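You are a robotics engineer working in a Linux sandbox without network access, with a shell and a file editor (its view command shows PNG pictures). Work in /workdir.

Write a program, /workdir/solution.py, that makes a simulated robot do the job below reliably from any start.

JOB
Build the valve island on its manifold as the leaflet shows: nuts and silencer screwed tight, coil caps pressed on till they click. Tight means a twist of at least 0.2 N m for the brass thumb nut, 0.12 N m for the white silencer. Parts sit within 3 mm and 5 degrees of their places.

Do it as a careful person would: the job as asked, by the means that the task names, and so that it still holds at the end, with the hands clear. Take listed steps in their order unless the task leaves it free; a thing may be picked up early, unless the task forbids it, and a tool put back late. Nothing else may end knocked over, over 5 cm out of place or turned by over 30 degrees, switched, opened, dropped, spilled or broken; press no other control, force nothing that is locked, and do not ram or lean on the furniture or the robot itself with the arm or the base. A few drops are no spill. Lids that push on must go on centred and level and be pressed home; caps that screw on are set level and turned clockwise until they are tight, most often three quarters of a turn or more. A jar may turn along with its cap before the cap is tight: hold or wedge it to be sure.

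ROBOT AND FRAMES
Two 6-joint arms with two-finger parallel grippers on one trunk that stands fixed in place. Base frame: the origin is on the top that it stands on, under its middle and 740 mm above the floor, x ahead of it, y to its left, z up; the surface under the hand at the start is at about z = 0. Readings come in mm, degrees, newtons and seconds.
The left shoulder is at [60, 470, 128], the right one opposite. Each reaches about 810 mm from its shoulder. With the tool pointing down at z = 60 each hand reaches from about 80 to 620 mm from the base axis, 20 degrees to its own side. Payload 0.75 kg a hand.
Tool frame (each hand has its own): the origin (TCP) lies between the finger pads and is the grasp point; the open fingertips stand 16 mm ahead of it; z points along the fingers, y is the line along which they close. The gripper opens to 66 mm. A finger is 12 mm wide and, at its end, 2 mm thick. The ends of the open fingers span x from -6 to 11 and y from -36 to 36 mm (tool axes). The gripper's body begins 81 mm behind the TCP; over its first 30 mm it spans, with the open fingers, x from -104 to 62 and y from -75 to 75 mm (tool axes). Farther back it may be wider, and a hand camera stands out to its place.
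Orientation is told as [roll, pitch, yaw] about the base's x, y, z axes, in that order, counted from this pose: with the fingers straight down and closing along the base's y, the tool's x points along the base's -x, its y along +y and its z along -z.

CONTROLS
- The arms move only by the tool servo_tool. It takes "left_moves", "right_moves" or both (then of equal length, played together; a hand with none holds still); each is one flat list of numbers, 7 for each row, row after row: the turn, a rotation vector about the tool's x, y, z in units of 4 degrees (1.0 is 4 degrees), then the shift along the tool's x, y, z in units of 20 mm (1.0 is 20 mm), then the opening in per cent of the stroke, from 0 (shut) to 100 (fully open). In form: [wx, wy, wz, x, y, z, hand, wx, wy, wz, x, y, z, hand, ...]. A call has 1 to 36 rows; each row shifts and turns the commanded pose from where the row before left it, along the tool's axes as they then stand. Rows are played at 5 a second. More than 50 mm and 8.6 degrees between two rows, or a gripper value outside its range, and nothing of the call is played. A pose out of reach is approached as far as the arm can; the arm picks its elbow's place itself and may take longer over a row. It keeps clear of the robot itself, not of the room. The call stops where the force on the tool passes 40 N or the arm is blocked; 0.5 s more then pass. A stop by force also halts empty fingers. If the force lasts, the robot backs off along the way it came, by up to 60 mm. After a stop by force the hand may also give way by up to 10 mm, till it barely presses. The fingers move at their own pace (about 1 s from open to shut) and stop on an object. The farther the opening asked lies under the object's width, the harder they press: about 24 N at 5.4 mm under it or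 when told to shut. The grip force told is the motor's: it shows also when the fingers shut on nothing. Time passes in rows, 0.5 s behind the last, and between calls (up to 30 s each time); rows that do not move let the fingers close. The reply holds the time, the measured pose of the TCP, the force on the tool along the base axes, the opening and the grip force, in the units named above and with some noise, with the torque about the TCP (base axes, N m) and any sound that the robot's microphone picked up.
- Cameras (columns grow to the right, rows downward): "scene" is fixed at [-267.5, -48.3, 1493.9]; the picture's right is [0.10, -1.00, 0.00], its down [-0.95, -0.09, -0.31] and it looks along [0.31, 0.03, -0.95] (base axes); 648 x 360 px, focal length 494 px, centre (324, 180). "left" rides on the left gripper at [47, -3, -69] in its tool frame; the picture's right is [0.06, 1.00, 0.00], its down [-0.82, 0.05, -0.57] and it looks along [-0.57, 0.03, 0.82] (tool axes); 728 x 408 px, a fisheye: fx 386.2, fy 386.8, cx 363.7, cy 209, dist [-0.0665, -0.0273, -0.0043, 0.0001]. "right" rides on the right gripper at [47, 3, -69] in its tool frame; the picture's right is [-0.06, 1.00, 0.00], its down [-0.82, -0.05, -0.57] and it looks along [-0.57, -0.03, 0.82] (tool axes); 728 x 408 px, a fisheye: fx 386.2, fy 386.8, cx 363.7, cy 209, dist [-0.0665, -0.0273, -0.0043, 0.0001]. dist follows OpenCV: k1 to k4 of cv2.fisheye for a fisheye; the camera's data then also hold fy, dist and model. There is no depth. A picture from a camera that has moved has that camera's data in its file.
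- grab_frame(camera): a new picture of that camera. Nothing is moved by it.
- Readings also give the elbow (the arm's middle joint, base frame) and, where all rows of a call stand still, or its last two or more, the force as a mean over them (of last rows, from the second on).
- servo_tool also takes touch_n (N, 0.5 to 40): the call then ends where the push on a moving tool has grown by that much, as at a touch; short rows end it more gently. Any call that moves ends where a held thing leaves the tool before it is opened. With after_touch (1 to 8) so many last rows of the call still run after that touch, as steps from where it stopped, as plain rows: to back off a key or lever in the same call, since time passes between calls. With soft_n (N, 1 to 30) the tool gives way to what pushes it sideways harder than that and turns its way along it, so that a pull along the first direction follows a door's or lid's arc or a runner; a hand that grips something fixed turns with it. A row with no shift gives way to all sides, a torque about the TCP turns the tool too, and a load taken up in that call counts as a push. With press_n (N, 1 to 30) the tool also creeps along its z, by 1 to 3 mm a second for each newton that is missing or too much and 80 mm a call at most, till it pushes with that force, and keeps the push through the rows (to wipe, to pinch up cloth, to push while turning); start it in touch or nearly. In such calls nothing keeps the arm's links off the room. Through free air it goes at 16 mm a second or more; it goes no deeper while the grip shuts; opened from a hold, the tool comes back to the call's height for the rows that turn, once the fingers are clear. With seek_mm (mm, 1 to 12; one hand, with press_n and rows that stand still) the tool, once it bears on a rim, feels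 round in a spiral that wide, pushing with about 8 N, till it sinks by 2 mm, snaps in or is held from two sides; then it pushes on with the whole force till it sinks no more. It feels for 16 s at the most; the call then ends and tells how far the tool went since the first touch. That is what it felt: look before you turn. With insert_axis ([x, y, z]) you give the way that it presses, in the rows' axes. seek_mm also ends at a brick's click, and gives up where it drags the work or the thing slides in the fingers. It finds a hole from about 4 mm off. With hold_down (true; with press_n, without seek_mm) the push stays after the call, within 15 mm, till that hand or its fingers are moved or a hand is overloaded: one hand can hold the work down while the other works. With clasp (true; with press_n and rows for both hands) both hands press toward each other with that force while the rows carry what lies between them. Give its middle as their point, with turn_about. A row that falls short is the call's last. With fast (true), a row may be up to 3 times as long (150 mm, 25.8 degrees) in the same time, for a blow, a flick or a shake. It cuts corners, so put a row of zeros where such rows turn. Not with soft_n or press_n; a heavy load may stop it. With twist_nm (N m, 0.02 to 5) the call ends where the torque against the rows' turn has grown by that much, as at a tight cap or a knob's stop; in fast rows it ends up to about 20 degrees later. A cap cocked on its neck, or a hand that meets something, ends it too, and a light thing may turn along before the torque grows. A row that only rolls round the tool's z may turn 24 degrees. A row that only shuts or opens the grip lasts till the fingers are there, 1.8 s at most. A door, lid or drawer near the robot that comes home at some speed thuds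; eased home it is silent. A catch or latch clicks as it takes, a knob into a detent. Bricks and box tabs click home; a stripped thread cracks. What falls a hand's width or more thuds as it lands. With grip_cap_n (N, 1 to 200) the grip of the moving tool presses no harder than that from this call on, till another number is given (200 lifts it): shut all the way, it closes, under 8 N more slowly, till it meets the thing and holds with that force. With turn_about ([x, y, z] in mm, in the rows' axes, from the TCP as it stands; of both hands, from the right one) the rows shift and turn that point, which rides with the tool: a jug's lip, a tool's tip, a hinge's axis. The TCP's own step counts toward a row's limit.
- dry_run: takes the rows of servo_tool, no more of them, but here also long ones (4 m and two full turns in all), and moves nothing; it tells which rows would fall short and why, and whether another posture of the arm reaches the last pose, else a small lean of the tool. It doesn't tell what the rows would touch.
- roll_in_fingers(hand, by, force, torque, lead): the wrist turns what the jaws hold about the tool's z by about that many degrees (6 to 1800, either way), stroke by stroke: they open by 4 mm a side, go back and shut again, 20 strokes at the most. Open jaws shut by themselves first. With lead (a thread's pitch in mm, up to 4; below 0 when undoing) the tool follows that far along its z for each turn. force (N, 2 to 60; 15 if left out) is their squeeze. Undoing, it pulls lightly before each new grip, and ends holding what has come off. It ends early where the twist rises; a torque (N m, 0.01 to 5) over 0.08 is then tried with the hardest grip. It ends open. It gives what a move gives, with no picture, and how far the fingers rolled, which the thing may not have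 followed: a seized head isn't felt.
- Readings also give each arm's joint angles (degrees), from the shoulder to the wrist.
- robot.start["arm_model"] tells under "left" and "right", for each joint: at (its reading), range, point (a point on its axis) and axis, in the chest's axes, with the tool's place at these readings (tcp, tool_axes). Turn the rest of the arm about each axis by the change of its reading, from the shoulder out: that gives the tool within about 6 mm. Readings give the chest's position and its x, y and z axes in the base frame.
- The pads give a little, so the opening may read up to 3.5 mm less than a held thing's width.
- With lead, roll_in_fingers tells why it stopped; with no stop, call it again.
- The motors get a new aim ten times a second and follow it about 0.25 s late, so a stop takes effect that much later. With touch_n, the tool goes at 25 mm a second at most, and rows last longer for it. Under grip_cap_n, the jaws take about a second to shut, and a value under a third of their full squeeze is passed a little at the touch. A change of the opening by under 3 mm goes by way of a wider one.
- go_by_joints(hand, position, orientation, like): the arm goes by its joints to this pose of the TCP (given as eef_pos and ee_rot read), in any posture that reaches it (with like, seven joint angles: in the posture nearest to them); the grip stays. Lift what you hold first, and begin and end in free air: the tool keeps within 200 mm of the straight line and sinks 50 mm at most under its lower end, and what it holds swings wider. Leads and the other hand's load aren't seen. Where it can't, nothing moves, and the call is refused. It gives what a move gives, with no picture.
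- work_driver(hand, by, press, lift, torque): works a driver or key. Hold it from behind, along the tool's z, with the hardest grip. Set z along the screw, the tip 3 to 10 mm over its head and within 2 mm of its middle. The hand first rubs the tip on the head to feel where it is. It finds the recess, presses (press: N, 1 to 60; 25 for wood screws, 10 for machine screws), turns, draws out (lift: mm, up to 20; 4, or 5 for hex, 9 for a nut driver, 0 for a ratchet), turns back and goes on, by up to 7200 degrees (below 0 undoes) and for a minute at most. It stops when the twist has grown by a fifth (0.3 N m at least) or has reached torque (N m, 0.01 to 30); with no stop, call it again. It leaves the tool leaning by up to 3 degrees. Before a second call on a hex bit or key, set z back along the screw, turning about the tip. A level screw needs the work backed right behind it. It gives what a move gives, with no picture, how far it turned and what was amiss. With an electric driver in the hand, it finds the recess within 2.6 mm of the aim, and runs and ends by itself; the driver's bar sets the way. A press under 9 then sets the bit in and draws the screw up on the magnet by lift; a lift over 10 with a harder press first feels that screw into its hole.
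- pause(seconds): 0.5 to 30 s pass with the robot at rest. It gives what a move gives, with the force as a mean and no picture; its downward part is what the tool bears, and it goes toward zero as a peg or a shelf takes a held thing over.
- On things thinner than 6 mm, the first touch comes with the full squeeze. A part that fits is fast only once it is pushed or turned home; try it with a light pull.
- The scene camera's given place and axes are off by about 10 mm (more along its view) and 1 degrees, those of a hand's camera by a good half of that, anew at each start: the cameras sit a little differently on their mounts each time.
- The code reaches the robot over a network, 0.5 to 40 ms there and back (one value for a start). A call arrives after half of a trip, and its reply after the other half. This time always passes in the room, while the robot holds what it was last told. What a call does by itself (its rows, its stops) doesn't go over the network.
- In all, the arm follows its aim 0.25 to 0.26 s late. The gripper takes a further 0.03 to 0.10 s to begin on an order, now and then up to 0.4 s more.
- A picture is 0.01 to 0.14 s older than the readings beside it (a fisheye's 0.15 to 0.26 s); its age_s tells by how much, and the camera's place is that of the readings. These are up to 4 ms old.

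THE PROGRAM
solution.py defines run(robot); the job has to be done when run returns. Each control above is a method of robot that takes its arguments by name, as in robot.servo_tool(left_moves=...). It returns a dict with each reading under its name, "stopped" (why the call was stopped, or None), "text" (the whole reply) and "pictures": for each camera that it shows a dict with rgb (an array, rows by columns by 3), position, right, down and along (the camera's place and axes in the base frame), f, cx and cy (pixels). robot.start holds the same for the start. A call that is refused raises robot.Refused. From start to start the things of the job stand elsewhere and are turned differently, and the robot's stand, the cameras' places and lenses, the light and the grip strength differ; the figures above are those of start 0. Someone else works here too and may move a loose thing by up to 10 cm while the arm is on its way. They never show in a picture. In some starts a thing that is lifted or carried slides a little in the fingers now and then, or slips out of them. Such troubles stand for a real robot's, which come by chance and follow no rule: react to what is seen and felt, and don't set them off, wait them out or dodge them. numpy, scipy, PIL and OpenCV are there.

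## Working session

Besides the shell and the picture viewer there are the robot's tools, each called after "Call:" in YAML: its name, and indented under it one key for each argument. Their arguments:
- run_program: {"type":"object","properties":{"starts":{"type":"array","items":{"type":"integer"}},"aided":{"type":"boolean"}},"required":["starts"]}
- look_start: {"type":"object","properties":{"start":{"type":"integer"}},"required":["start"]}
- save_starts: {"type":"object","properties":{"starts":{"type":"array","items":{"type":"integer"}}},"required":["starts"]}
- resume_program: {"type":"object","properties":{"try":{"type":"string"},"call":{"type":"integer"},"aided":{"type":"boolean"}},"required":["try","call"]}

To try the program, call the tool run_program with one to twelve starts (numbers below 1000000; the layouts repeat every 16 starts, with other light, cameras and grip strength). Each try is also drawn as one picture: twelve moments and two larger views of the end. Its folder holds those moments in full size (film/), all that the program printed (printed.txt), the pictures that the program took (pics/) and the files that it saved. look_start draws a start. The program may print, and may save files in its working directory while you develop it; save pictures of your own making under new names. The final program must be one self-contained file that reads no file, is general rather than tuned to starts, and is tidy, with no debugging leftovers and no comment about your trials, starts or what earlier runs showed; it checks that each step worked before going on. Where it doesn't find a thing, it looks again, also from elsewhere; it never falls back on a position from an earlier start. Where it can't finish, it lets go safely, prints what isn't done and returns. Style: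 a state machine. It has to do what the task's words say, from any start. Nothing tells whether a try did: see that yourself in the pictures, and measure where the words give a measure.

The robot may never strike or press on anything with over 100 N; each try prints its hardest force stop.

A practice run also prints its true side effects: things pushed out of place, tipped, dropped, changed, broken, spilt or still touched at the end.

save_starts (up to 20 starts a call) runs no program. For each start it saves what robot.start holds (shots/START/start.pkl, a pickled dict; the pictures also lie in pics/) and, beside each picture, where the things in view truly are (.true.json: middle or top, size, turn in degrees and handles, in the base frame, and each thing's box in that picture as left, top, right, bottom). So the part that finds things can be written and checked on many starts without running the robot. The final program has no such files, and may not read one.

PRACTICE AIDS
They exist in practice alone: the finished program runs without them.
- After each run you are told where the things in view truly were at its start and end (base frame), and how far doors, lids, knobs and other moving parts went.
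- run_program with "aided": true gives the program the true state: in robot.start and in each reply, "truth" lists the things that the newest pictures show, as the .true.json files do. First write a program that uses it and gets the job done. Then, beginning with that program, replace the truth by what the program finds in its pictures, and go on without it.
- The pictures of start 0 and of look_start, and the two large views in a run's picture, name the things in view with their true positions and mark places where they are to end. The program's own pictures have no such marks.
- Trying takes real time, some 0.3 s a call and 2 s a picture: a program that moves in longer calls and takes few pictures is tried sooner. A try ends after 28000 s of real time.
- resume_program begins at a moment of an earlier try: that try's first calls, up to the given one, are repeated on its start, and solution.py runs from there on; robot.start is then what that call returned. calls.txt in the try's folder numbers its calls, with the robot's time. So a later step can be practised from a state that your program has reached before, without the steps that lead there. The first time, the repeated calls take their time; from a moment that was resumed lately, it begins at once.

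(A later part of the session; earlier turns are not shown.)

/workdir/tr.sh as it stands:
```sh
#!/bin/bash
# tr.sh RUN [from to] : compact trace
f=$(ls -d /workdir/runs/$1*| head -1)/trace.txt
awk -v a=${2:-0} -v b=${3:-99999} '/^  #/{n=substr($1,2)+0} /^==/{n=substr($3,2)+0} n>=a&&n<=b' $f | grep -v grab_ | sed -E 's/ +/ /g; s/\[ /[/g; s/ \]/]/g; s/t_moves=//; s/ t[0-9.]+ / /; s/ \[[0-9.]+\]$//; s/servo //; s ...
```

Call:
run_program:
  starts: [1,2,5,6]
  aided: true

```text
start 1: the program ran to its end; ended at 560 s after 155 calls; force stops 0; side effects: none; picture: runs/014_start1/film.png
truly, at the start (base frame, mm): green seal plate middle [430.0, 339.0, 16.0], turned -90.0 degrees; blue valve middle [264.0, 356.0, 32.0], turned 154.0 degrees; black coil middle [277.0, -204.0, 15.0], turned 93.0 degrees; green seal plate middle [430.0, 283.0, 16.0], turned -90.0 degrees; silver valve middle [266.0, 248.0, 32.0], turned -13.0 degrees; black coil middle [302.0, -155.0, 15.0], turned 81.0 degrees; green seal plate middle [430.0, 227.0, 16.0], turned -90.0 degrees; silver valve middle [451.0, -25.0, 32.0], turned -92.0 degrees; black coil middle [204.0, -296.0, 15.0], turned 175.0 degrees; green seal plate middle [429.0, 169.0, 16.0], turned -96.0 degrees; blue valve middle [551.0, 291.0, 32.0], turned 122.0 degrees; black coil middle [260.0, -390.0, 15.0], turned -68.0 degrees; clamp bar middle [213.0, -17.0, 4.0], turned -91.0 degrees; yellow coil cap middle [121.0, 7.0, 7.0], turned 137.0 degrees; yellow coil cap middle [164.0, -101.0, 7.0], turned -174.0 degrees; yellow coil cap middle [387.0, -354.0, 7.0], turned 4.0 degrees
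truly, at the end (base frame, mm): green seal plate middle [430.0, 339.0, 16.0], turned -90.0 degrees; blue valve middle [264.0, 356.0, 32.0], turned 154.0 degrees; black coil middle [277.0, -204.0, 15.0], turned 93.0 degrees; green seal plate middle [430.0, 283.0, 16.0], turned -90.0 degrees; silver valve middle [266.0, 248.0, 32.0], turned -13.0 degrees; black coil middle [302.0, -155.0, 15.0], turned 81.0 degrees; green seal plate middle [430.0, 227.0, 16.0], turned -90.0 degrees; silver valve middle [451.0, -25.0, 32.0], turned -92.0 degrees; black coil middle [204.0, -296.0, 15.0], turned 175.0 degrees; green seal plate middle [429.0, 169.0, 16.0], turned -96.0 degrees; blue valve middle [551.0, 291.0, 32.0], turned 122.0 degrees; black coil middle [260.0, -390.0, 15.0], turned -68.0 degrees; clamp bar middle [347.0, -54.0, 63.0], turned 90.0 degrees; yellow coil cap middle [121.0, 7.0, 7.0], turned 137.0 degrees; yellow coil cap middle [164.0, -101.0, 7.0], turned -174.0 degrees; yellow coil cap middle [387.0, -354.0, 7.0], turned 4.0 degrees
the left arm has no free way
the left arm has no free way
the left arm has no free way
the left arm has no free way
the left arm has no free way
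real 462 cpu 72 calls 155

start 2: the program ran to its end; ended at 726 s after 218 calls; force stops 0; side effects: none; picture: runs/014_start2/film.png
truly, at the start (base frame, mm): green seal plate middle [428.0, 386.0, 16.0], turned -89.0 degrees; blue valve middle [453.0, 495.0, 32.0], turned -131.0 degrees; black coil middle [303.0, -382.0, 15.0], turned -57.0 degrees; green seal plate middle [431.0, 329.0, 16.0], turned -90.0 degrees; silver valve middle [191.0, 391.0, 32.0], turned -59.0 degrees; black coil middle [413.0, -287.0, 15.0], turned 29.0 degrees; green seal plate middle [430.0, 272.0, 16.0], turned -86.0 degrees; silver valve middle [163.0, 182.0, 32.0], turned 83.0 degrees; black coil middle [110.0, -77.0, 15.0], turned -3.0 degrees; green seal plate middle [430.0, 221.0, 16.0], turned -90.0 degrees; blue valve middle [244.0, 291.0, 32.0], turned -47.0 degrees; black coil middle [557.0, -397.0, 15.0], turned 2.0 degrees; clamp bar middle [232.0, 14.0, 12.0], turned -88.0 degrees; yellow coil cap middle [231.0, -301.0, 7.0], turned -57.0 degrees; yellow coil cap middle [283.0, -141.0, 7.0], turned -69.0 degrees; yellow coil cap middle [388.0, -346.0, 7.0], turned 55.0 degrees
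truly, at the end (base frame, mm): green seal plate middle [428.0, 386.0, 16.0], turned -89.0 degrees; blue valve middle [453.0, 495.0, 32.0], turned -131.0 degrees; black coil middle [303.0, -382.0, 15.0], turned -57.0 degrees; green seal plate middle [431.0, 329.0, 16.0], turned -90.0 degrees; silver valve middle [191.0, 391.0, 32.0], turned -59.0 degrees; black coil middle [413.0, -287.0, 15.0], turned 29.0 degrees; green seal plate middle [430.0, 272.0, 16.0], turned -86.0 degrees; silver valve middle [163.0, 182.0, 32.0], turned 83.0 degrees; black coil middle [110.0, -77.0, 15.0], turned -3.0 degrees; green seal plate middle [430.0, 221.0, 16.0], turned -90.0 degrees; blue valve middle [244.0, 291.0, 32.0], turned -47.0 degrees; black coil middle [557.0, -397.0, 15.0], turned 2.0 degrees; clamp bar middle [232.0, 14.0, 12.0], turned -88.0 degrees; yellow coil cap middle [231.0, -301.0, 7.0], turned -57.0 degrees; yellow coil cap middle [283.0, -141.0, 7.0], turned -69.0 degrees; yellow coil cap middle [388.0, -346.0, 7.0], turned 55.0 degrees
the clamp bar is not where it was
the clamp bar is not where it was
the clamp bar is not where it was
the clamp bar is not where it was
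the clamp bar is not where it was
real 729 cpu 235 calls 218

start 5: the program ran to its end; ended at 493 s after 231 calls; force stops 0; side effects: none; picture: runs/014_start5/film.png
truly, at the start (base frame, mm): green seal plate middle [430.0, 439.0, 16.0], turned -90.0 degrees; blue valve middle [221.0, 238.0, 32.0], turned 115.0 degrees; black coil middle [170.0, 144.0, 15.0], turned 161.0 degrees; green seal plate middle [430.0, 383.0, 16.0], turned -90.0 degrees; silver valve middle [309.0, 473.0, 32.0], turned 152.0 degrees; black coil middle [313.0, -147.0, 15.0], turned 79.0 degrees; green seal plate middle [430.0, 327.0, 16.0], turned -90.0 degrees; silver valve middle [156.0, 18.0, 32.0], turned 117.0 degrees; black coil middle [437.0, -94.0, 15.0], turned -108.0 degrees; green seal plate middle [430.0, 271.0, 16.0], turned -90.0 degrees; blue valve middle [191.0, 319.0, 32.0], turned -70.0 degrees; black coil middle [413.0, -161.0, 15.0], turned -114.0 degrees; clamp bar middle [254.0, 42.0, 12.0], turned -95.0 degrees; yellow coil cap middle [483.0, 140.0, 7.0], turned 132.0 degrees; yellow coil cap middle [620.0, -147.0, 7.0], turned 130.0 degrees; yellow coil cap middle [299.0, -411.0, 7.0], turned -158.0 degrees
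truly, at the end (base frame, mm): green seal plate middle [430.0, 439.0, 16.0], turned -90.0 degrees; blue valve middle [370.0, 117.0, 67.0], turned -90.0 degrees; black coil middle [382.0, 117.0, 74.0], turned -89.0 degrees; green seal plate middle [430.0, 383.0, 16.0], turned -90.0 degrees; silver valve middle [309.0, 473.0, 32.0], turned 152.0 degrees; black coil middle [313.0, -147.0, 15.0], turned 79.0 degrees; green seal plate middle [430.0, 327.0, 16.0], turned -90.0 degrees; silver valve middle [156.0, 18.0, 32.0], turned 117.0 degrees; black coil middle [437.0, -94.0, 15.0], turned -108.0 degrees; green seal plate middle [371.0, 117.0, 34.0], turned -90.0 degrees; blue valve middle [191.0, 319.0, 32.0], turned -70.0 degrees; black coil middle [413.0, -161.0, 15.0], turned -114.0 degrees; clamp bar middle [254.0, 42.0, 12.0], turned -95.0 degrees; yellow coil cap middle [387.0, 117.0, 97.0], turned 72.0 degrees; yellow coil cap middle [620.0, -147.0, 7.0], turned 130.0 degrees; yellow coil cap middle [299.0, -411.0, 7.0], turned -158.0 degrees
the seal plate does not go on
no place to put the seal plate down
no place to put the seal plate down
the left arm has no free way
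the left arm has no free way
real 534 cpu 128 calls 231

start 6: the program ran to its end; ended at 385 s after 182 calls; force stops 0; side effects: none; picture: runs/014_start6/film.png
truly, at the start (base frame, mm): green seal plate middle [430.0, 432.0, 16.0], turned -90.0 degrees; blue valve middle [239.0, 354.0, 32.0], turned 56.0 degrees; black coil middle [367.0, -173.0, 15.0], turned -109.0 degrees; green seal plate middle [430.0, 383.0, 16.0], turned -90.0 degrees; silver valve middle [267.0, 442.0, 32.0], turned -9.0 degrees; black coil middle [438.0, -212.0, 15.0], turned -14.0 degrees; green seal plate middle [430.0, 327.0, 16.0], turned -90.0 degrees; silver valve middle [466.0, 172.0, 32.0], turned -18.0 degrees; black coil middle [313.0, -281.0, 15.0], turned 6.0 degrees; green seal plate middle [430.0, 271.0, 16.0], turned -90.0 degrees; blue valve middle [329.0, 293.0, 32.0], turned 105.0 degrees; black coil middle [128.0, -366.0, 15.0], turned 90.0 degrees; clamp bar middle [236.0, 63.0, 12.0], turned -90.0 degrees; yellow coil cap middle [391.0, -357.0, 7.0], turned -106.0 degrees; yellow coil cap middle [240.0, -320.0, 7.0], turned -110.0 degrees; yellow coil cap middle [450.0, 67.0, 7.0], turned -26.0 degrees
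truly, at the end (base frame, mm): green seal plate middle [430.0, 432.0, 16.0], turned -90.0 degrees; blue valve middle [239.0, 354.0, 32.0], turned 56.0 degrees; black coil middle [367.0, -173.0, 15.0], turned -109.0 degrees; green seal plate middle [430.0, 383.0, 16.0], turned -90.0 degrees; silver valve middle [267.0, 442.0, 32.0], turned -9.0 degrees; black coil middle [438.0, -212.0, 15.0], turned -14.0 degrees; green seal plate middle [430.0, 327.0, 16.0], turned -90.0 degrees; silver valve middle [466.0, 172.0, 32.0], turned -18.0 degrees; black coil middle [313.0, -281.0, 15.0], turned 6.0 degrees; green seal plate middle [370.0, -28.0, 34.0], turned -90.0 degrees; blue valve middle [370.0, -27.0, 67.0], turned -90.0 degrees; black coil middle [128.0, -366.0, 15.0], turned 90.0 degrees; clamp bar middle [236.0, 63.0, 12.0], turned -90.0 degrees; yellow coil cap middle [391.0, -357.0, 7.0], turned -106.0 degrees; yellow coil cap middle [240.0, -320.0, 7.0], turned -110.0 degrees; yellow coil cap middle [450.0, 67.0, 7.0], turned -26.0 degrees
the seal plate does not go on
the left arm has no free way
the left arm has no free way
the left arm has no free way
the left arm has no free way
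real 412 cpu 93 calls 182
```

```bash
cd /workdir; for s in 1 2 5 6; do echo "--- $s"; grep -E '^(==|!!|  found)' runs/014_start$s/trace.txt | sed -E 's/ +/ /g' | cut -c1-150 | grep -vE '== (choose|pick|approach)'; done
```

```text
--- 1
== calibrate @0 real 0 cpu 1 clamp bar[-22. 0.] part 
== survey @44 real 88 cpu 18 clamp bar[-22. 0.] part 
 found seal plate [ 60. 282. 10. 0.] [ 58. 394. 14. -0.] [ 59. 339. 16. 0.] [ 59. 225. 13. -6.] 2.1s
 found blue valve [-107. 412. -3. -117.] [ 182. 347. -2. -147.] 2.0s
 found coil cap [-206. -47. -0. -0.] [-250. 62. -0. -0.] [ 91. -196. 0. 0.] [ 15. -303. -1. -0.] 1.6s
 found brass nut [ 69. -43. -3. -0.] [ 64. -127. -3. -0.] 2.6s
 found clamp bar [-155. 38. 0. 89.] 6.6s
 found coil [ -98. -151. -2. -177.] [ -73. -101. -2. 172.] [-166. -247. -1. -93.] [ 27. 150. -0. 119.] 15.8s
 found silencer [ -30. -165. -1. -0.] 2.8s
 found silver valve [-105. 303. -0. 77.] [83. 29. -2. -2.] 2.8s
== mount @78 real 219 cpu 62 clamp bar[-22. 0.] part [-156.61 39.25 1.35 88.71]
== check @101 real 278 cpu 65 clamp bar[-22. 0.] part [-27.32 -4.99 55.78 -90.69]
== put_down @111 real 291 cpu 67 brass nut[-22. 120.] part [ 67.63 -41.57 -4.48 -0. ]
== mount @125 real 314 cpu 69 brass nut[-22. 120.] part [-200.35 69.6 -2.2 0.33]
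== screw @134 real 329 cpu 70 brass nut[-22. 120.] part [-200.35 69.6 -2.2 0.33]
== check @141 real 445 cpu 70 brass nut[-22. 120.] part [-200.35 69.6 -2.2 0.33]
!! approach Trouble('the left arm has no free way')
== recover @143 real 450 cpu 71 brass nut[ -22. -120.] part [ 64.47 -126.7 -3.22 -0. ]
== survey @146 real 453 cpu 71 brass nut[ -22. -120.] part [ 64.47 -126.7 -3.22 -0. ]
!! survey Trouble('the left arm has no free way')
== recover @146 real 454 cpu 71 brass nut[ -22. -120.] part [ 64.47 -126.7 -3.22 -0. ]
== survey @149 real 456 cpu 71 brass nut[ -22. -120.] part [ 64.47 -126.7 -3.22 -0. ]
!! survey Trouble('the left arm has no free way')
== recover @149 real 457 cpu 72 brass nut[ -22. -120.] part [ 64.47 -126.7 -3.22 -0. ]
== survey @152 real 459 cpu 72 brass nut[ -22. -120.] part [ 64.47 -126.7 -3.22 -0. ]
!! survey Trouble('the left arm has no free way')
== recover @152 real 460 cpu 72 brass nut[ -22. -120.] part [ 64.47 -126.7 -3.22 -0. ]
== survey @155 real 462 cpu 72 brass nut[ -22. -120.] part [ 64.47 -126.7 -3.22 -0. ]
!! survey Trouble('the left arm has no free way')
--- 2
== calibrate @0 real 0 cpu 1 silencer[ 27. -120.] part 
== survey @42 real 77 cpu 14 silencer[ 27. -120.] part 
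 found seal plate [ 58. 226. 12. 0.] [ 55. 391. 14. 1.] [ 58. 334. 15. 1.] [ 58. 277. 14. 4.] 1.6s
 found blue valve [-128. 296. -2. 43.] [ 78. 498. 3. -41.] 1.7s
 found coil cap [ -87. -137. -1. -0.] [ 116. -106. -0. -0.] [-140. -296. 1. 0.] [ 16. -342. 1. -0.] 1.8s
 found brass nut [ -41. -266. 1. 0.] [ 75. -202. 1. 0.] 1.7s
 found clamp bar [-138. 19. 7. 92.] 4.2s
 found coil [-259. -67. 0. 86.] [ 183. -387. 2. 92.] [ 38. -278. 2. 119.] [ -63. -374. 1. 36.] 14.2s
 found silencer [ 100. -292. 0. -0.] 2.0s
 found silver valve [-208. 187. -1. 172.] [-180. 397. -2. 30.] 4.5s
== mount @76 real 199 cpu 53 silencer[ 27. -120.] part [ 101.76 -291.96 -1.07 -0. ]
== screw @82 real 208 cpu 54 silencer[ 27. -120.] part [ 101.76 -291.96 -1.07 -0. ]
== check @88 real 303 cpu 54 silencer[ 27. -120.] part [ 101.76 -291.96 -1.07 -0. ]
!! approach Trouble('the clamp bar is not where it was')
== recover @94 real 312 cpu 56 clamp bar[-22. 0.] part [-137.9 18.83 7.18 92.39]
== survey @97 real 315 cpu 56 clamp bar[-22. 0.] part [-137.9 18.83 7.18 92.39]
 found seal plate [ 58. 226. 11. 0.] [ 58. 334. 13. 1.] [ 56. 392. 12. 1.] [ 58. 277. 13. 4.] 1.8s
 found blue valve [-128. 296. -2. 43.] [ 79. 499. 1. -42.] 2.4s
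 found coil cap [ 116. -106. -1. -0.] [ -88. -137. -1. -0.] [ 18. -342. -0. 0.] [-140. -296. 1. 0.] 1.9s
 found brass nut [ -42. -266. 1. 0.] [ 75. -202. -1. 0.] 1.7s
 found clamp bar [-139. 18. 7. 92.] 5.7s
 found coil [-260. -67. 0. 86.] [ 185. -387. 1. 92.] [ 39. -278. 2. 119.] [ -63. -374. 1. 34.] 7.4s
 found silver valve [-209. 186. -2. 173.] [-180. 415. -1. -38.] 5.1s
!! approach Trouble('the clamp bar is not where it was')
== recover @125 real 400 cpu 89 clamp bar[-22. 0.] part [-138.64 18.22 7.04 92.46]
== survey @128 real 404 cpu 89 clamp bar[-22. 0.] part [-138.64 18.22 7.04 92.46]
 found seal plate [ 59. 226. 10. 0.] [ 58. 334. 13. 1.] [ 59. 277. 12. 4.] [ 56. 392. 11. 1.] 1.9s
 found blue valve [-128. 296. -2. 43.] [ 78. 498. 4. -41.] 2.3s
 found coil cap [ 116. -106. 0. -0.] [ -88. -137. -0. -0.] [ 17. -342. -0. -0.] [-140. -296. -2. -0.] 1.9s
 found brass nut [ -41. -265. -1. 0.] [ 75. -201. -1. 0.] 1.7s
 found clamp bar [-135. -39. 5. 92.] 15.7s
 found coil [ 186. -387. -2. 93.] [ 39. -278. -1. 119.] [ -63. -374. -1. 34.] [-259. -65. -2. 86.] 9.0s
 found silver valve [-208. 187. -1. 172.] [141. -74. -0. 59.] 5.6s
!! approach Trouble('the clamp bar is not where it was')
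== recover @156 real 519 cpu 135 clamp bar[-22. 0.] part [-135.05 -38.72 5.49 91.99]
== survey @159 real 524 cpu 135 clamp bar[-22. 0.] part [-135.05 -38.72 5.49 91.99]
 found seal plate [ 59. 226. 14. -0.] [ 55. 391. 12. 1.] [ 57. 334. 15. 0.] [ 58. 277. 14. 4.] 2.0s
 found blue valve [-128. 296. -4. 43.] [ 79. 499. 1. -41.] 2.3s
 found coil cap [ 116. -106. 0. -0.] [ -88. -137. -0. 0.] [ 18. -342. -1. 0.] [-140. -296. 1. 0.] 1.8s
 found brass nut [ -42. -266. -0. 0.] [ 75. -202. -1. 0.] 1.8s
 found clamp bar [-138. 19. 7. 92.] 19.4s
 found coil [-259. -67. 1. 86.] [ 185. -387. -0. 92.] [ -63. -375. -3. 35.] [-409. -423. 0. -49.] 15.1s
 found silver valve [-181. 397. -4. 30.] [-207. 186. 1. 165.] 5.8s
!! approach Trouble('the clamp bar is not where it was')
== recover @187 real 632 cpu 192 clamp bar[-22. 0.] part [-138.04 18.54 7.07 92.36]
== survey @190 real 635 cpu 192 clamp bar[-22. 0.] part [-138.04 18.54 7.07 92.36]
 found seal plate [ 55. 391. 14. 1.] [ 59. 226. 11. 0.] [ 58. 334. 14. 0.] [ 58. 277. 14. 4.] 2.1s
 found blue valve [ 78. 498. 4. -41.] [-128. 296. -2. 43.] 2.3s
 found coil cap [ 115. -106. 0. -0.] [ 18. -342. -1. 0.] [ -88. -137. -0. 0.] [-140. -296. 0. -0.] 1.7s
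 found brass nut [ -41. -266. 0. 0.] [ 75. -202. -0. 0.] 1.8s
 found clamp bar [-138. 19. 7. 92.] 6.0s
 found coil [-259. -67. 1. 87.] [ 184. -387. 2. 92.] [ 39. -278. 2. 119.] [ -63. -374. -0. 34.] 15.9s
 found silver valve [-208. 187. 0. 172.] [-181. 412. -1. -24.] 5.9s
!! approach Trouble('the clamp bar is not where it was')
--- 5
== calibrate @0 real 0 cpu 1 seal plate[ 0. 72.] part 
== survey @42 real 77 cpu 15 seal plate[ 0. 72.] part 
 found seal plate [ 57. 394. 14. -0.] [ 57. 338. 14. 0.] [ 57. 226. 16. 0.] [ 58. 281. 15. -0.] 1.3s
 found blue valve [-181. 274. 3. 20.] [-154. 191. -2. -155.] 1.4s
 found coil cap [ 249. -193. 0. -0.] [ 96. -428. -1. -0.] [ -72. -458. -1. -0.] [110. 95. -0. -0.] 1.7s
 found brass nut [ -90. -514. -3. -0.] [ 58. -288. -4. -0.] 1.6s
 found clamp bar [-114. -3. 9. 85.] 10.8s
 found coil [ -62. -191. -1. 169.] [ 73. -141. -2. -18.] [ 48. -209. -1. -24.] [-202. 93. 1. -108.] 8.4s
 found silencer [ 10. -356. -2. -0.] 1.9s
 found silver valve [-214. -28. 2. -153.] [ -64. 427. 1. -118.] 5.3s
== mount @74 real 203 cpu 54 seal plate[ 0. 72.] part [ 58.72 226.7 13.3 0.02]
!! mount Trouble('the seal plate does not go on')
== recover @102 real 272 cpu 57 seal plate[ 0. 72.] part [ 58.72 226.7 13.3 0.02]
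== put_down @103 real 273 cpu 57 seal plate[ 0. 72.] part [ 58.72 226.7 13.3 0.02]
== mount @116 real 289 cpu 59 seal plate[ 0. 72.] part [-34.15 216.19 -0.56 0.31]
== check @125 real 301 cpu 60 seal plate[ 0. 72.] part [-0.03 72.71 32.31 -0.04]
== mount @136 real 317 cpu 61 blue valve[ 0. 72.] part [-150.22 190.69 -2.32 -155.23]
== check @147 real 337 cpu 63 blue valve[ 0. 72.] part [-0.23 72.18 36.02 0.06]
== mount @156 real 350 cpu 65 coil[17. 72.] part [-202.22 92.04 -0.6 -109.32]
== check @172 real 373 cpu 66 coil[17. 72.] part [17.17 72.38 58.1 0.66]
== mount @180 real 384 cpu 67 coil cap[17. 72.] part [112.03 96.04 -0.51 -0. ]
== press @188 real 399 cpu 68 coil cap[17. 72.] part [112.03 96.04 -0.51 -0. ]
== check @194 real 412 cpu 68 coil cap[17. 72.] part [ 18.34 70.32 88.47 -60.4 ]
!! choose Trouble('no place to put the seal plate down')
== recover @195 real 417 cpu 72 seal plate[ 0. 24.] part [ 58.08 281.26 15.23 -0.16]
== survey @198 real 421 cpu 72 seal plate[ 0. 24.] part [ 58.08 281.26 15.23 -0.16]
 found seal plate [ 57. 395. 14. 0.] [ 58. 282. 16. 0.] [ 57. 339. 14. 0.] 1.9s
 found blue valve [-181. 273. -3. 20.] 1.9s
 found coil cap [ 249. -193. -0. -0.] [ 96. -428. -1. -0.] [ -72. -457. -2. -0.] 2.1s
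 found brass nut [ -90. -514. -3. -0.] [ 57. -288. -1. -0.] 1.9s
 found clamp bar [-118. -20. 7. 85.] 17.4s
 found coil [ -62. -191. -1. 169.] [ 71. -141. 0. -17.] [ 42. -220. 0. -30.] 14.7s
 found silencer [ 10. -356. -2. -0.] 2.0s
 found silver valve [-213. -28. 4. -153.] [ -65. 427. 1. -118.] 2.9s
!! choose Trouble('no place to put the seal plate down')
== recover @225 real 516 cpu 128 seal plate[ 0. 24.] part [ 58.1 282. 15.66 0.02]
== survey @228 real 531 cpu 128 seal plate[ 0. 24.] part [ 58.1 282. 15.66 0.02]
!! survey Trouble('the left arm has no free way')
== recover @228 real 531 cpu 128 seal plate[ 0. 24.] part [ 58.1 282. 15.66 0.02]
== survey @231 real 534 cpu 128 seal plate[ 0. 24.] part [ 58.1 282. 15.66 0.02]
!! survey Trouble('the left arm has no free way')
--- 6
== calibrate @0 real 0 cpu 1 seal plate[ 0. -72.] part 
== survey @42 real 79 cpu 15 seal plate[ 0. -72.] part 
 found seal plate [ 59. 282. 16. -0.] [ 60. 338. 14. -0.] [ 58. 227. 18. -0.] [ 60. 388. 14. 0.] 1.4s
 found blue valve [ -40. 248. 2. -165.] [-131. 309. 2. 147.] 1.6s
 found coil cap [-131. -364. -1. -0.] [-129. -151. 0. 0.] [79. 21. 1. 0.] [ 21. -402. -1. -0.] 1.7s
 found brass nut [ 62. -115. -1. -0.] [-216. -161. 0. 0.] 2.3s
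 found clamp bar [-118. -16. 8. 90.] 16.1s
 found coil [ -58. -320. -3. 96.] [ 69. -251. -1. 77.] [-249. -412. -0. -2.] [ -2. -218. -0. -19.] 15.1s
 found silencer [-160. -245. 2. -0.] 2.0s
 found silver valve [-103. 396. 2. 81.] [ 96. 127. 1. 72.] 2.7s
== put_down @76 real 215 cpu 64 seal plate[ 0. -72.] part [ 60.07 226.1 13.72 0.05]
== mount @90 real 239 cpu 66 seal plate[ 0. -72.] part [-195.32 -55.31 -0.12 90.14]
!! mount Trouble('the seal plate does not go on')
== recover @120 real 307 cpu 69 seal plate[ 0. -72.] part [-195.32 -55.31 -0.12 90.14]
== put_down @121 real 309 cpu 69 seal plate[ 0. -72.] part [-195.32 -55.31 -0.12 90.14]
== mount @137 real 327 cpu 70 seal plate[ 0. -72.] part [ -71.57 -196.23 -0.37 59.71]
== check @148 real 343 cpu 71 seal plate[ 0. -72.] part [ -0.85 -72.72 32.2 0.08]
== mount @160 real 357 cpu 73 blue valve[ 0. -72.] part [ -39.92 247.77 0.21 -165.07]
== check @172 real 379 cpu 74 blue valve[ 0. -72.] part [ 1.31 -72.11 37.84 -0.19]
!! approach Trouble('the left arm has no free way')
== recover @173 real 385 cpu 78 coil[ 17. -72.] part [ -1.86 -217.55 -0.03 -19.34]
== survey @176 real 389 cpu 78 coil[ 17. -72.] part [ -1.86 -217.55 -0.03 -19.34]
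!! survey Trouble('the left arm has no free way')
== recover @176 real 394 cpu 83 coil[ 17. -72.] part [ -1.86 -217.55 -0.03 -19.34]
== survey @179 real 398 cpu 83 coil[ 17. -72.] part [ -1.86 -217.55 -0.03 -19.34]
!! survey Trouble('the left arm has no free way')
== recover @179 real 403 cpu 88 coil[ 17. -72.] part [ -1.86 -217.55 -0.03 -19.34]
== survey @182 real 407 cpu 88 coil[ 17. -72.] part [ -1.86 -217.55 -0.03 -19.34]
!! survey Trouble('the left arm has no free way')
```

```bash
cd /workdir; W=420 ./tr.sh 014_start1 70 146
```

```text
 #70 l 10 [-103.2 470.3 272.3] e[-2.3 1.1 3.4] w66.2 g0.0 F[3.9, -0.4, 1.5]
 #71 r 24 [-153.2 20.9 55.] e[2.5 -1. -6.1] w66.1 g0.0 F[-2.3, -6.2, 0.2]
 fit clamp bar s0.89 n135 at [-156.61 39.25 1.35 88.71] tilt 3.2 d [2.36 0.01 0.14 -1.68 0.01 1.21]
 fit clamp bar s0.84 n138 at [-156.42 44.67 1.43 88.76] tilt 4.2 d [1.69 -0.82 0.36 -5.31 -0.06 1.06]
 fit clamp bar s0.48 n138 at [-154.87 43.67 -2.28 88.65] tilt 34.4 d [-0.85 -0.63 -0.34 2.78 1.96 -2.39]
 fit clamp bar s0.46 n141 at [-154.47 49.94 0.23 88.96] tilt 33.7 d [-0.07 -0.45 0.45 0.06 0.37 -0.43]
 fit clamp bar s0.40 n137 at [-158.45 42.96 -2.5 88.64] tilt 22.1 d [-0.37 -0.66 0.35 1.98 -0.99 -2.76]
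 fit clamp bar s0.49 n141 at [-158.12 50.79 -1.17 88.95] tilt 22.0 d [-0.54 -0.11 0.72 0.86 -0.59 -1.44]
== pick @72 clamp bar[-22. 0.] part [-156.61 39.25 1.35 88.71]
 #73 r 3 [-155.6 42.1 58.1] e[0.9 -1.1 -3.] w32.0 g0.1 F[-2.5, -6.5, -0.2]
 #74 r 9 [-155.6 41.6 27.1] e[1. -1.6 -3.2] w32.0 g0.0 F[-0.4, 0.1, 2.3]
 #75 r 9 [-155.7 43.2 30.4] e[0.8 -0.1 0.] w32.0 g0.1 F[1.1, 0.4, 2.2]
 landed [-156.52 43.25 30.35] [-0.1 -0.12 0.27 0.07 -0.79 -0.04] sag [0.1 1.13 0.35 -0.13 -0.01 -0.12]
 #76 r 5 [-156.1 42.8 17.6] e[0.4 -0.5 0.3] w32.0 g0.0 F[0.9, 0.1, 2.6]
 #77 r 4 [-162. 43.4 17.4] e[-5.5 0.1 0.] w16.0 g23.5 F[-2.5, -0.7, 8.4]
 #78 r 6 [-157.4 41.1 36.7] e[-0.8 -2.2 -5.7] w16.0 g22.7 F[0.4, 1.1, -6.3]
== mount @78 clamp bar[-22. 0.] part [-156.61 39.25 1.35 88.71]
 #79 r 36 [-16.9 -4.5 110.6] e[-0.5 -0.5 -3.8] w16.0 g23.3 F[-5.6, -6.3, -4.7]
 fit clamp bar s0.08 n49 at [-22.23 -0.66 94.38 -90.12] tilt 0.6 d [-0.01 0.02 0.09 0. 0.45 -0.09]
 fit clamp bar s0.12 n85 at [-22.45 -7.04 87.62 -90.6] tilt 9.5 d [-0.01 -0.12 -0.32 0.05 0.23 0.09]
 fit clamp bar s0.10 n84 at [-22.86 -3.91 87.68 -90.36] tilt 4.6 d [0. -0.08 -0.12 0.08 -0.16 0.19]
 fit group s0.26 n49 at [0.08 0.32 -0.1 0.] tilt 0.0 d [0.01 0. 0. 0.08 0.32 -0.1]
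 #81 r 8 [-16.1 -3.9 99.3] e[0.8 -0.2 -1.2] w16.0 g22.8 F[0.1, 0.1, 0.9]
 #82 r 9 [-17.2 -4.2 100.] e[-0.3 -0.5 -0.5] w16.0 g23.2 F[-1.1, -3.0, 0.7]
 landed [-16.91 -3.7 100.51] [0.14 -0.31 0.09 -0.49 -0.28 0.55] sag [0.02 1.38 0.44 -0.06 -0.09 -0.06]
 #83 r 3 [-16.5 -2.9 98.9] e[0.4 0.8 5.4] w16.0 g23.0 F[0.6, -0.7, 11.1]
 fit clamp bar s0.08 n49 at [-21.37 0.73 82.34 -90.15] tilt 0.2 d [-0.01 -0.02 -0.09 -0. 0.42 -0.08]
 fit clamp bar s0.15 n84 at [-22.05 -3.96 76.43 -90.29] tilt 4.7 d [0.01 -0.13 -0.23 0.14 -0.31 0.32]
 fit clamp bar s0.17 n84 at [-22.15 -1.41 83.97 -90.33] tilt 9.8 d [0.01 -0.07 -0.26 0.04 -0.38 0.11]
 fit group s0.25 n76 at [-0.3 0.23 -0.06 -0.03] tilt 0.0 d [0. -0.01 -0.03 -0.3 0.23 -0.06]
 #85 r 4 press_n=12 seek_mm=4 [-11.7 -3.8 86.1] e[5.2 -0.1 -7.4] w16.0 g22.7 F[1.1, 1.3, 3.5] ['the right tool went since the first touch: [4.9, -0.7, -12.6]', 'stopped in row 4 (right hand): it sank and bears again, or is held from two sides; the commanded pose is now the measured one']
 fit clamp bar s0.08 n83 at [-17.21 -1.77 71.46 -90.34] tilt 10.9 d [0.01 0.04 -0.04 -0.05 -0.36 -0.06]
 fit clamp bar s0.16 n45 at [-16.62 -1.61 74.74 -90.45] tilt 1.0 d [-0.01 -0.02 -0.02 -0. 0.27 0.]
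 fit clamp bar s0.07 n82 at [-17.12 -0.38 72.16 -90.47] tilt 10.8 d [0.01 0.01 -0.16 -0.05 -0.25 -0.09]
 fit group s0.53 n87 at [-0.24 0.44 -0.16 0.01] tilt 0.0 d [0.02 0. 0.01 -0.24 0.44 -0.16]
 #87 r 6 [-16.2 -3.5 118.2] e[0.6 0.2 8.2] w16.0 g22.8 F[0.3, 1.0, -5.8]
 #88 go_by r [-16.1 -3.1 118.4] e[0.7 0.6 8.4] w16.0 g23.1 F[3.7, 4.9, -1.5]
 fit clamp bar s0.02 n44 at [-21.2 -1.1 106.89 -90.44] tilt 0.8 d [-0. -0. -0.02 -0. 0.2 -0.04]
 fit clamp bar s0.12 n84 at [-21.15 -3.85 99.51 -90.28] tilt 10.7 d [-0. 0.01 0.07 -0. 0.16 -0.03]
 fit clamp bar s0.07 n46 at [-21.31 -1.78 105.49 -90.49] tilt 0.8 d [-0. -0.01 -0.07 -0. 0.07 -0.03]
 fit group s0.41 n56 at [-0.19 0.2 -0.05 -0.02] tilt 0.0 d [0. -0. -0.02 -0.19 0.2 -0.05]
 #90 r 9 [-16.5 4.2 105.3] e[0.8 0.1 2.2] w16.0 g22.8 F[0.0, 0.0, 1.1]
 #91 r 9 [-17.6 3.5 101.5] e[-0.3 -0.7 -1.6] w16.0 g22.8 F[1.6, 1.7, 1.2]
 #92 r 9 [-17.8 3.4 101.3] e[-0.5 -0.8 -1.8] w16.0 g23.1 F[1.2, 1.9, 1.5]
 #93 r 9 [-18.1 3.4 101.4] e[-0.8 -0.8 -1.7] w16.0 g22.8 F[1.9, 0.7, 1.1]
 landed [-17.33 4.16 102.77] [0.33 -0.31 -0.03 -0.51 -0.77 1.46] sag [-0.1 1.39 0.15 0.14 0.13 -0.12]
 #94 r 3 [-17.5 4.2 98.6] e[-0.2 0. 2.5] w16.0 g23.1 F[1.7, 4.0, 10.5]
 #95 r 4 [-17.6 4.2 98.4] e[-0.3 0. 10.3] w16.0 g22.5 F[0.6, 1.0, 17.6]
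 fit clamp bar s0.10 n84 at [-22.22 0.07 80.13 -89.96] tilt 0.4 d [-0. -0.07 -0.06 0.09 0.22 0.14]
 fit clamp bar s0.09 n87 at [-22.52 -5.55 81.88 -89.9] tilt 10.3 d [-0. -0.11 -0.03 0.07 -0.16 0.32]
 fit clamp bar s0.09 n83 at [-22.5 6.6 84.81 -89.77] tilt 5.5 d [-0. 0.06 0.11 -0.05 0.06 -0.13]
 fit group s0.30 n65 at [-0.29 0.15 -0.07 -0.02] tilt 0.0 d [0.01 -0. -0.02 -0.29 0.15 -0.07]
 #97 r 4 press_n=12 seek_mm=4 [-23.4 -1.2 73.9] e[-6.1 -5.3 -14.3] w15.9 g22.9 F[-3.2, -6.2, -4.2] ['the right tool went since the first touch: [-5.5, -5.6, -24.7]', 'stopped in row 4 (right hand): it sank and bears again, or is held from two sides; the commanded pose is now the measured one']
 fit clamp bar s0.09 n84 at [-27.8 -5.29 55.22 -90.69] tilt 1.5 d [0.01 0.06 0.22 -0.05 -0.16 -0.04]
 fit clamp bar s0.13 n84 at [-27.77 -3.48 57.87 -90.88] tilt 5.4 d [0.01 0.06 -0.11 -0.06 -0.06 -0.25]
 fit clamp bar s0.07 n85 at [-27.47 -7.79 49.34 -90.85] tilt 1.5 d [0.01 -0.01 0.06 0.02 0.01 0.06]
 fit group s0.24 n116 at [-0.33 0.04 0. -0.01] tilt 0.0 d [-0. -0. -0.01 -0.33 0.04 0.]
 #99 r 1 [-23.1 -1.1 74.2] e[0.3 0. 0.3] w15.9 g23.1 F[3.3, 5.6, -3.9]
 #100 r 3 [-22.3 -0.2 78.6] e[1. 0.9 4.7] w23.8 g0.1 F[2.4, 2.8, -2.0]
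 #101 r 5 [-22.2 -0.3 103.2] e[1.1 0.9 9.4] w23.8 g0.1 F[1.0, 0.7, -4.0]
== check @101 clamp bar[-22. 0.] part [-27.32 -4.99 55.78 -90.69]
 fit group s0.77 n100 at [-0.28 0.49 -0.16 -0.01] tilt 0.0 d [0.02 0. -0.01 -0.28 0.49 -0.16]
 fit clamp bar s0.25 n76 at [-22.27 0.36 58.27 -90.24] tilt 0.3 d [-0. -0.34 -0.23 0.11 0. 0.13]
 fit clamp bar s0.19 n78 at [-20.03 1.98 56.64 -90.37] tilt 0.1 d [0.02 0.06 -0.36 -0.01 -0.01 0.01]
== choose @102 brass nut[-22. 120.] part [-22. -0.11 58.3 -90.24]
== approach @102 brass nut[-22. 120.] part [69.2 -43.03 -3. -0.]
 #103 go_by r [-22.5 -0.3 102.7] e[0.8 0.9 8.9] w23.8 g0.1 F[3.6, 6.0, 1.6]
 #104 r 2 [-23.2 -1.1 102.9] e[0.1 0.1 4.9] w23.8 g0.0 F[-1.9, -1.5, -1.4]
 #105 r 21 [57.7 -43.8 63.] e[-1.5 -0.7 1.] w66.0 g0.0 F[0.6, 1.4, 1.7]
 fit brass nut s0.77 n150 at [67.63 -41.57 -4.48 -0.] tilt 0.1 d [-0.04 0.02 -0. 0.84 0.25 -1.48]
== pick @106 brass nut[-22. 120.] part [67.63 -41.57 -4.48 -0.]
 #107 r 2 [66.4 -42.1 61.7] e[-1.3 -0.5 -0.3] w40.9 g0.1 F[-5.9, -6.7, -0.6]
 #108 r 9 [68.3 -42.3 32.1] e[0.6 -0.7 -0.4] w40.9 g0.0 F[-1.3, -1.1, 2.7]
 landed [67.63 -41.57 32.52] [-0.09 0.04 0.03 -0.62 -0.7 0.42] sag [-0.12 1.09 0.64 0.11 -0.2 -0.14]
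 #109 r 6 [67.7 -42.1 15.4] e[0. -0.6 -0.1] w40.9 g0.2 F[-0.5, 0.3, 1.8]
 #110 r 4 [67.8 -43.5 14.7] e[0.1 -2. -0.8] w24.6 g23.7 F[-4.0, -4.0, 5.2]
 #111 r 6 [67.7 -42.4 37.] e[0.1 -0.8 -3.5] w24.6 g23.0 F[0.8, 2.0, -4.6]
== put_down @111 brass nut[-22. 120.] part [67.63 -41.57 -4.48 -0.]
 #112 r 26 [-204.2 70.4 44.9] e[-2.4 0.4 0.6] w24.6 g23.4 F[0.3, 0.9, 2.2]
 fit brass nut s0.66 n100 at [-204.12 70.03 26.08 0.24] tilt 0.3 d [0.05 0.06 0. 0.04 -1.91 0.42]
 fit brass nut s0.24 n101 at [-204.48 71.18 28.84 0.28] tilt 10.3 d [0.01 0.02 0. -0.04 -0.78 0.31]
 fit brass nut s0.66 n99 at [-204.16 69.97 26.21 0.24] tilt 0.3 d [0.05 0.04 -0. 0. -1.98 -0.15]
 #114 r 8 [-201.5 72.1 18.2] e[0.1 0.2 0.4] w24.5 g22.6 F[-0.7, -1.9, 6.0]
 #115 r 1 [-201.3 72.8 18.] e[0.2 0.7 -0.2] w24.9 g22.8 F[0.3, 4.7, 0.2]
 #116 r 3 [-201. 71.8 18.3] e[0.5 -0.3 0.1] w33.9 g0.0 F[-0.4, -2.2, -1.3]
 #117 r 6 [-200.6 71.5 40.9] e[1. -0.6 -1.3] w33.9 g0.1 F[0.2, 2.0, -3.2]
== choose @117 brass nut[-22. 120.] part [-201.32 72.86 0. 0.33]
== approach @117 brass nut[-22. 120.] part [-201.32 72.86 0. 0.33]
 #118 r 14 [-94.6 -353.6 272.1] e[0.1 0.5 2.3] w66.0 g0.2 F[-3.2, -0.5, -3.3]
 #119 l 14 [-224.5 74.5 55.2] e[-3.2 1.8 -9.8] w66.2 g0.1 F[-1.7, 5.7, 0.2]
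 fit brass nut s0.83 n153 at [-200.35 69.6 -2.2 0.33] tilt 0.1 d [0.02 0.1 -0. 0.97 0.34 -2.2]
== pick @120 brass nut[-22. 120.] part [-200.35 69.6 -2.2 0.33]
 #121 l 3 [-199.9 70.3 59.7] e[0.4 0.7 -5.3] w40.9 g0.0 F[-1.0, 6.6, 0.0]
 #122 l 9 [-199.9 69.2 31.6] e[0.5 -0.4 -3.2] w40.9 g0.0 F[-0.5, -1.7, 1.7]
 landed [-200.35 69.6 34.8] [-0.25 -0.01 -0.11 -0.45 -0.42 3.24] sag [-0.19 1.03 0.8 -0.08 -0.29 -0.13]
 #123 l 6 [-200.2 69.6 16.9] e[0.2 -0. -0.9] w40.8 g0.1 F[-0.1, -1.5, 8.0]
 #124 l 4 [-199.9 68.3 17.] e[0.4 -1.3 -0.8] w24.4 g22.5 F[0.2, -2.1, 7.5]
 #125 l 6 [-199.8 69.3 39.9] e[0.6 -0.3 -2.9] w24.4 g23.7 F[0.4, -0.9, -4.0]
== mount @125 brass nut[-22. 120.] part [-200.35 69.6 -2.2 0.33]
 #126 l 17 [-19.6 122.2 114.7] e[1.1 2.5 -2.8] w24.4 g23.2 F[-4.7, 6.8, -2.7]
 fit brass nut s0.57 n98 at [-19.64 121.49 94.95 60.24] tilt 0.3 d [0.04 0.04 0. -0.04 -1.26 0.03]
 fit brass nut s0.57 n98 at [-19.64 121.49 94.95 60.24] tilt 0.3 d [0.04 0.04 0. -0.04 -1.26 0.03]
 fit brass nut s0.60 n94 at [-21.01 119.43 97.12 60.24] tilt 4.6 d [0.03 -0.14 0. -0.56 -1.09 1.06]
 fit group s0.61 n119 at [-0.05 -0.22 -0.06 0.] tilt 0.0 d [-0.01 0. 0. -0.05 -0.22 -0.06]
 #128 l 8 [-20.5 120. 103.2] e[1.3 -0.1 -0.7] w24.4 g22.8 F[-0.6, -1.3, 2.8]
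 #129 l 9 [-21.5 119.3 102.9] e[0.3 -0.9 -1.] w24.4 g23.4 F[0.4, -1.4, 2.2]
 #130 l 9 [-21.2 120.4 103.8] e[0.6 0.3 -0.1] w24.4 g22.5 F[-0.1, -1.7, 2.6]
 landed [-21.78 120.15 103.88] [-0.18 -0.28 -0.24 -0.54 -0.33 0.11] sag [0. 1.14 0.96 -0.11 -0.44 0.06]
 #131 l 3 [-21.1 121.2 96.6] e[0.7 1. -0.3] w24.4 g23.2 F[1.2, -1.0, 1.3]
 #132 l 4 [-21. 121.3 89.2] e[0.8 1.1 0.3] w24.4 g22.4 F[-1.1, 1.8, 8.8]
 #133 l 3 [-21. 121.3 88.9] e[0.8 1.1 5.5] w24.4 g22.4 F[-2.4, 3.8, 16.1]
 fit brass nut s0.58 n98 at [-21.24 120.84 69.17 60.28] tilt 0.4 d [-0.01 0.05 0. 0.26 0.06 0.09]
 fit brass nut s0.59 n98 at [-21.27 120.78 69.25 60.28] tilt 0.3 d [-0.03 0.1 -0. 0.19 0.06 -0.53]
 fit brass nut s0.74 n94 at [-22.62 118.41 71.84 60.29] tilt 4.4 d [0.02 -0.24 0. -0.56 0.06 0.91]
 fit group s0.57 n96 at [-0.27 -0.34 -0.07 0.01] tilt 0.0 d [-0. -0. 0.01 -0.27 -0.34 -0.07]
== screw @134 brass nut[-22. 120.] part [-200.35 69.6 -2.2 0.33]
 #135 l 1 [-21. 121.3 88.9] e[0. 0. 0.] w24.4 g23.0 F[0.3, -0.4, -0.3]
 #136 roll_ l by=1080 force=15 torque=0.30000000000000004 lead=1.0 [-22.2 120.4 90.4] e[-1.2 -0.9 1.6] w59.1 g0.0 F[-2.3, 0.9, -1.1] ['fingers rolled: 495.0', 'strokes: 8']
 #137 roll_ l by=1080 force=15 torque=0.30000000000000004 lead=1.0 [-21.5 119.7 87.] e[0.7 -0.7 -3.4] w24.6 g12.7 F[1.4, -1.8, 0.3] ['fingers rolled: 165.0', 'strokes: 5', 'stopped: the arm has no room for the strokes']
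 #138 roll_ l by=1080 force=15 torque=0.30000000000000004 lead=1.0 [-20.2 120.4 73.3] e[1.2 0.7 -13.8] w65.6 g0.0 F[-1.5, 3.6, 1.5] ['fingers rolled: 61.0', 'strokes: 2']
 #139 roll_ l by=1080 force=15 torque=0.30000000000000004 lead=1.0 [-22.9 116.9 54.5] e[-2.7 -3.5 -18.8] w31.0 g13.4 F[-0.2, 0.0, 4.0] ['fingers rolled: 3.0', 'strokes: 3', 'stopped: the arm has no room for the strokes']
 #140 l 2 [-23.3 117.5 54.5] e[-0.3 0.5 -0.] w32.5 g0.0 F[0.6, 0.4, -0.7]
 #141 l 6 [-23.6 115.3 82.1] e[-0.8 -1.7 3.6] w32.5 g0.1 F[0.6, -0.2, -12.8]
== check @141 brass nut[-22. 120.] part [-200.35 69.6 -2.2 0.33]
 fit group s0.20 n80 at [0.45 -0.03 -0.05 -0.02] tilt 0.0 d [-0.01 0.01 -0.02 0.45 -0.03 -0.05]
 fit brass nut s0.29 n123 at [-21.85 119.58 66.53 59.98] tilt 0.2 d [-0.11 -0.18 0. -0.53 0.11 0.3]
 fit brass nut s0.61 n123 at [-21.5 120.08 68.43 59.97] tilt 0.4 d [-0.4 0.17 0. 0.07 0.05 -0.05]
== choose @142 brass nut[-22. -120.] part [-22.01 120.09 66.3 59.97]
== approach @142 brass nut[-22. -120.] part [64.47 -126.7 -3.22 -0.]
 #143 go_by l [-22.7 114.9 93.9] e[0.1 -2.1 15.4] w32.5 g0.5 F[-3.4, 6.4, -1.2]
!! approach Trouble('the left arm has no free way')
== recover @143 brass nut[-22. -120.] part [64.47 -126.7 -3.22 -0.]
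 #144 l 9 [-23.3 115.7 140.1] e[-0.5 -1.3 1.6] w32.6 g0.2 F[0.7, -0.8, -3.9]
 #145 l 2 [-23.8 115.8 140.7] e[-1. -1.3 2.2] w65.5 g0.1 F[1.1, -1.1, -1.8]
== survey @146 brass nut[-22. -120.] part [64.47 -126.7 -3.22 -0.]
!! survey Trouble('the left arm has no free way')
== recover @146 brass nut[-22. -120.] part [64.47 -126.7 -3.22 -0.]
```

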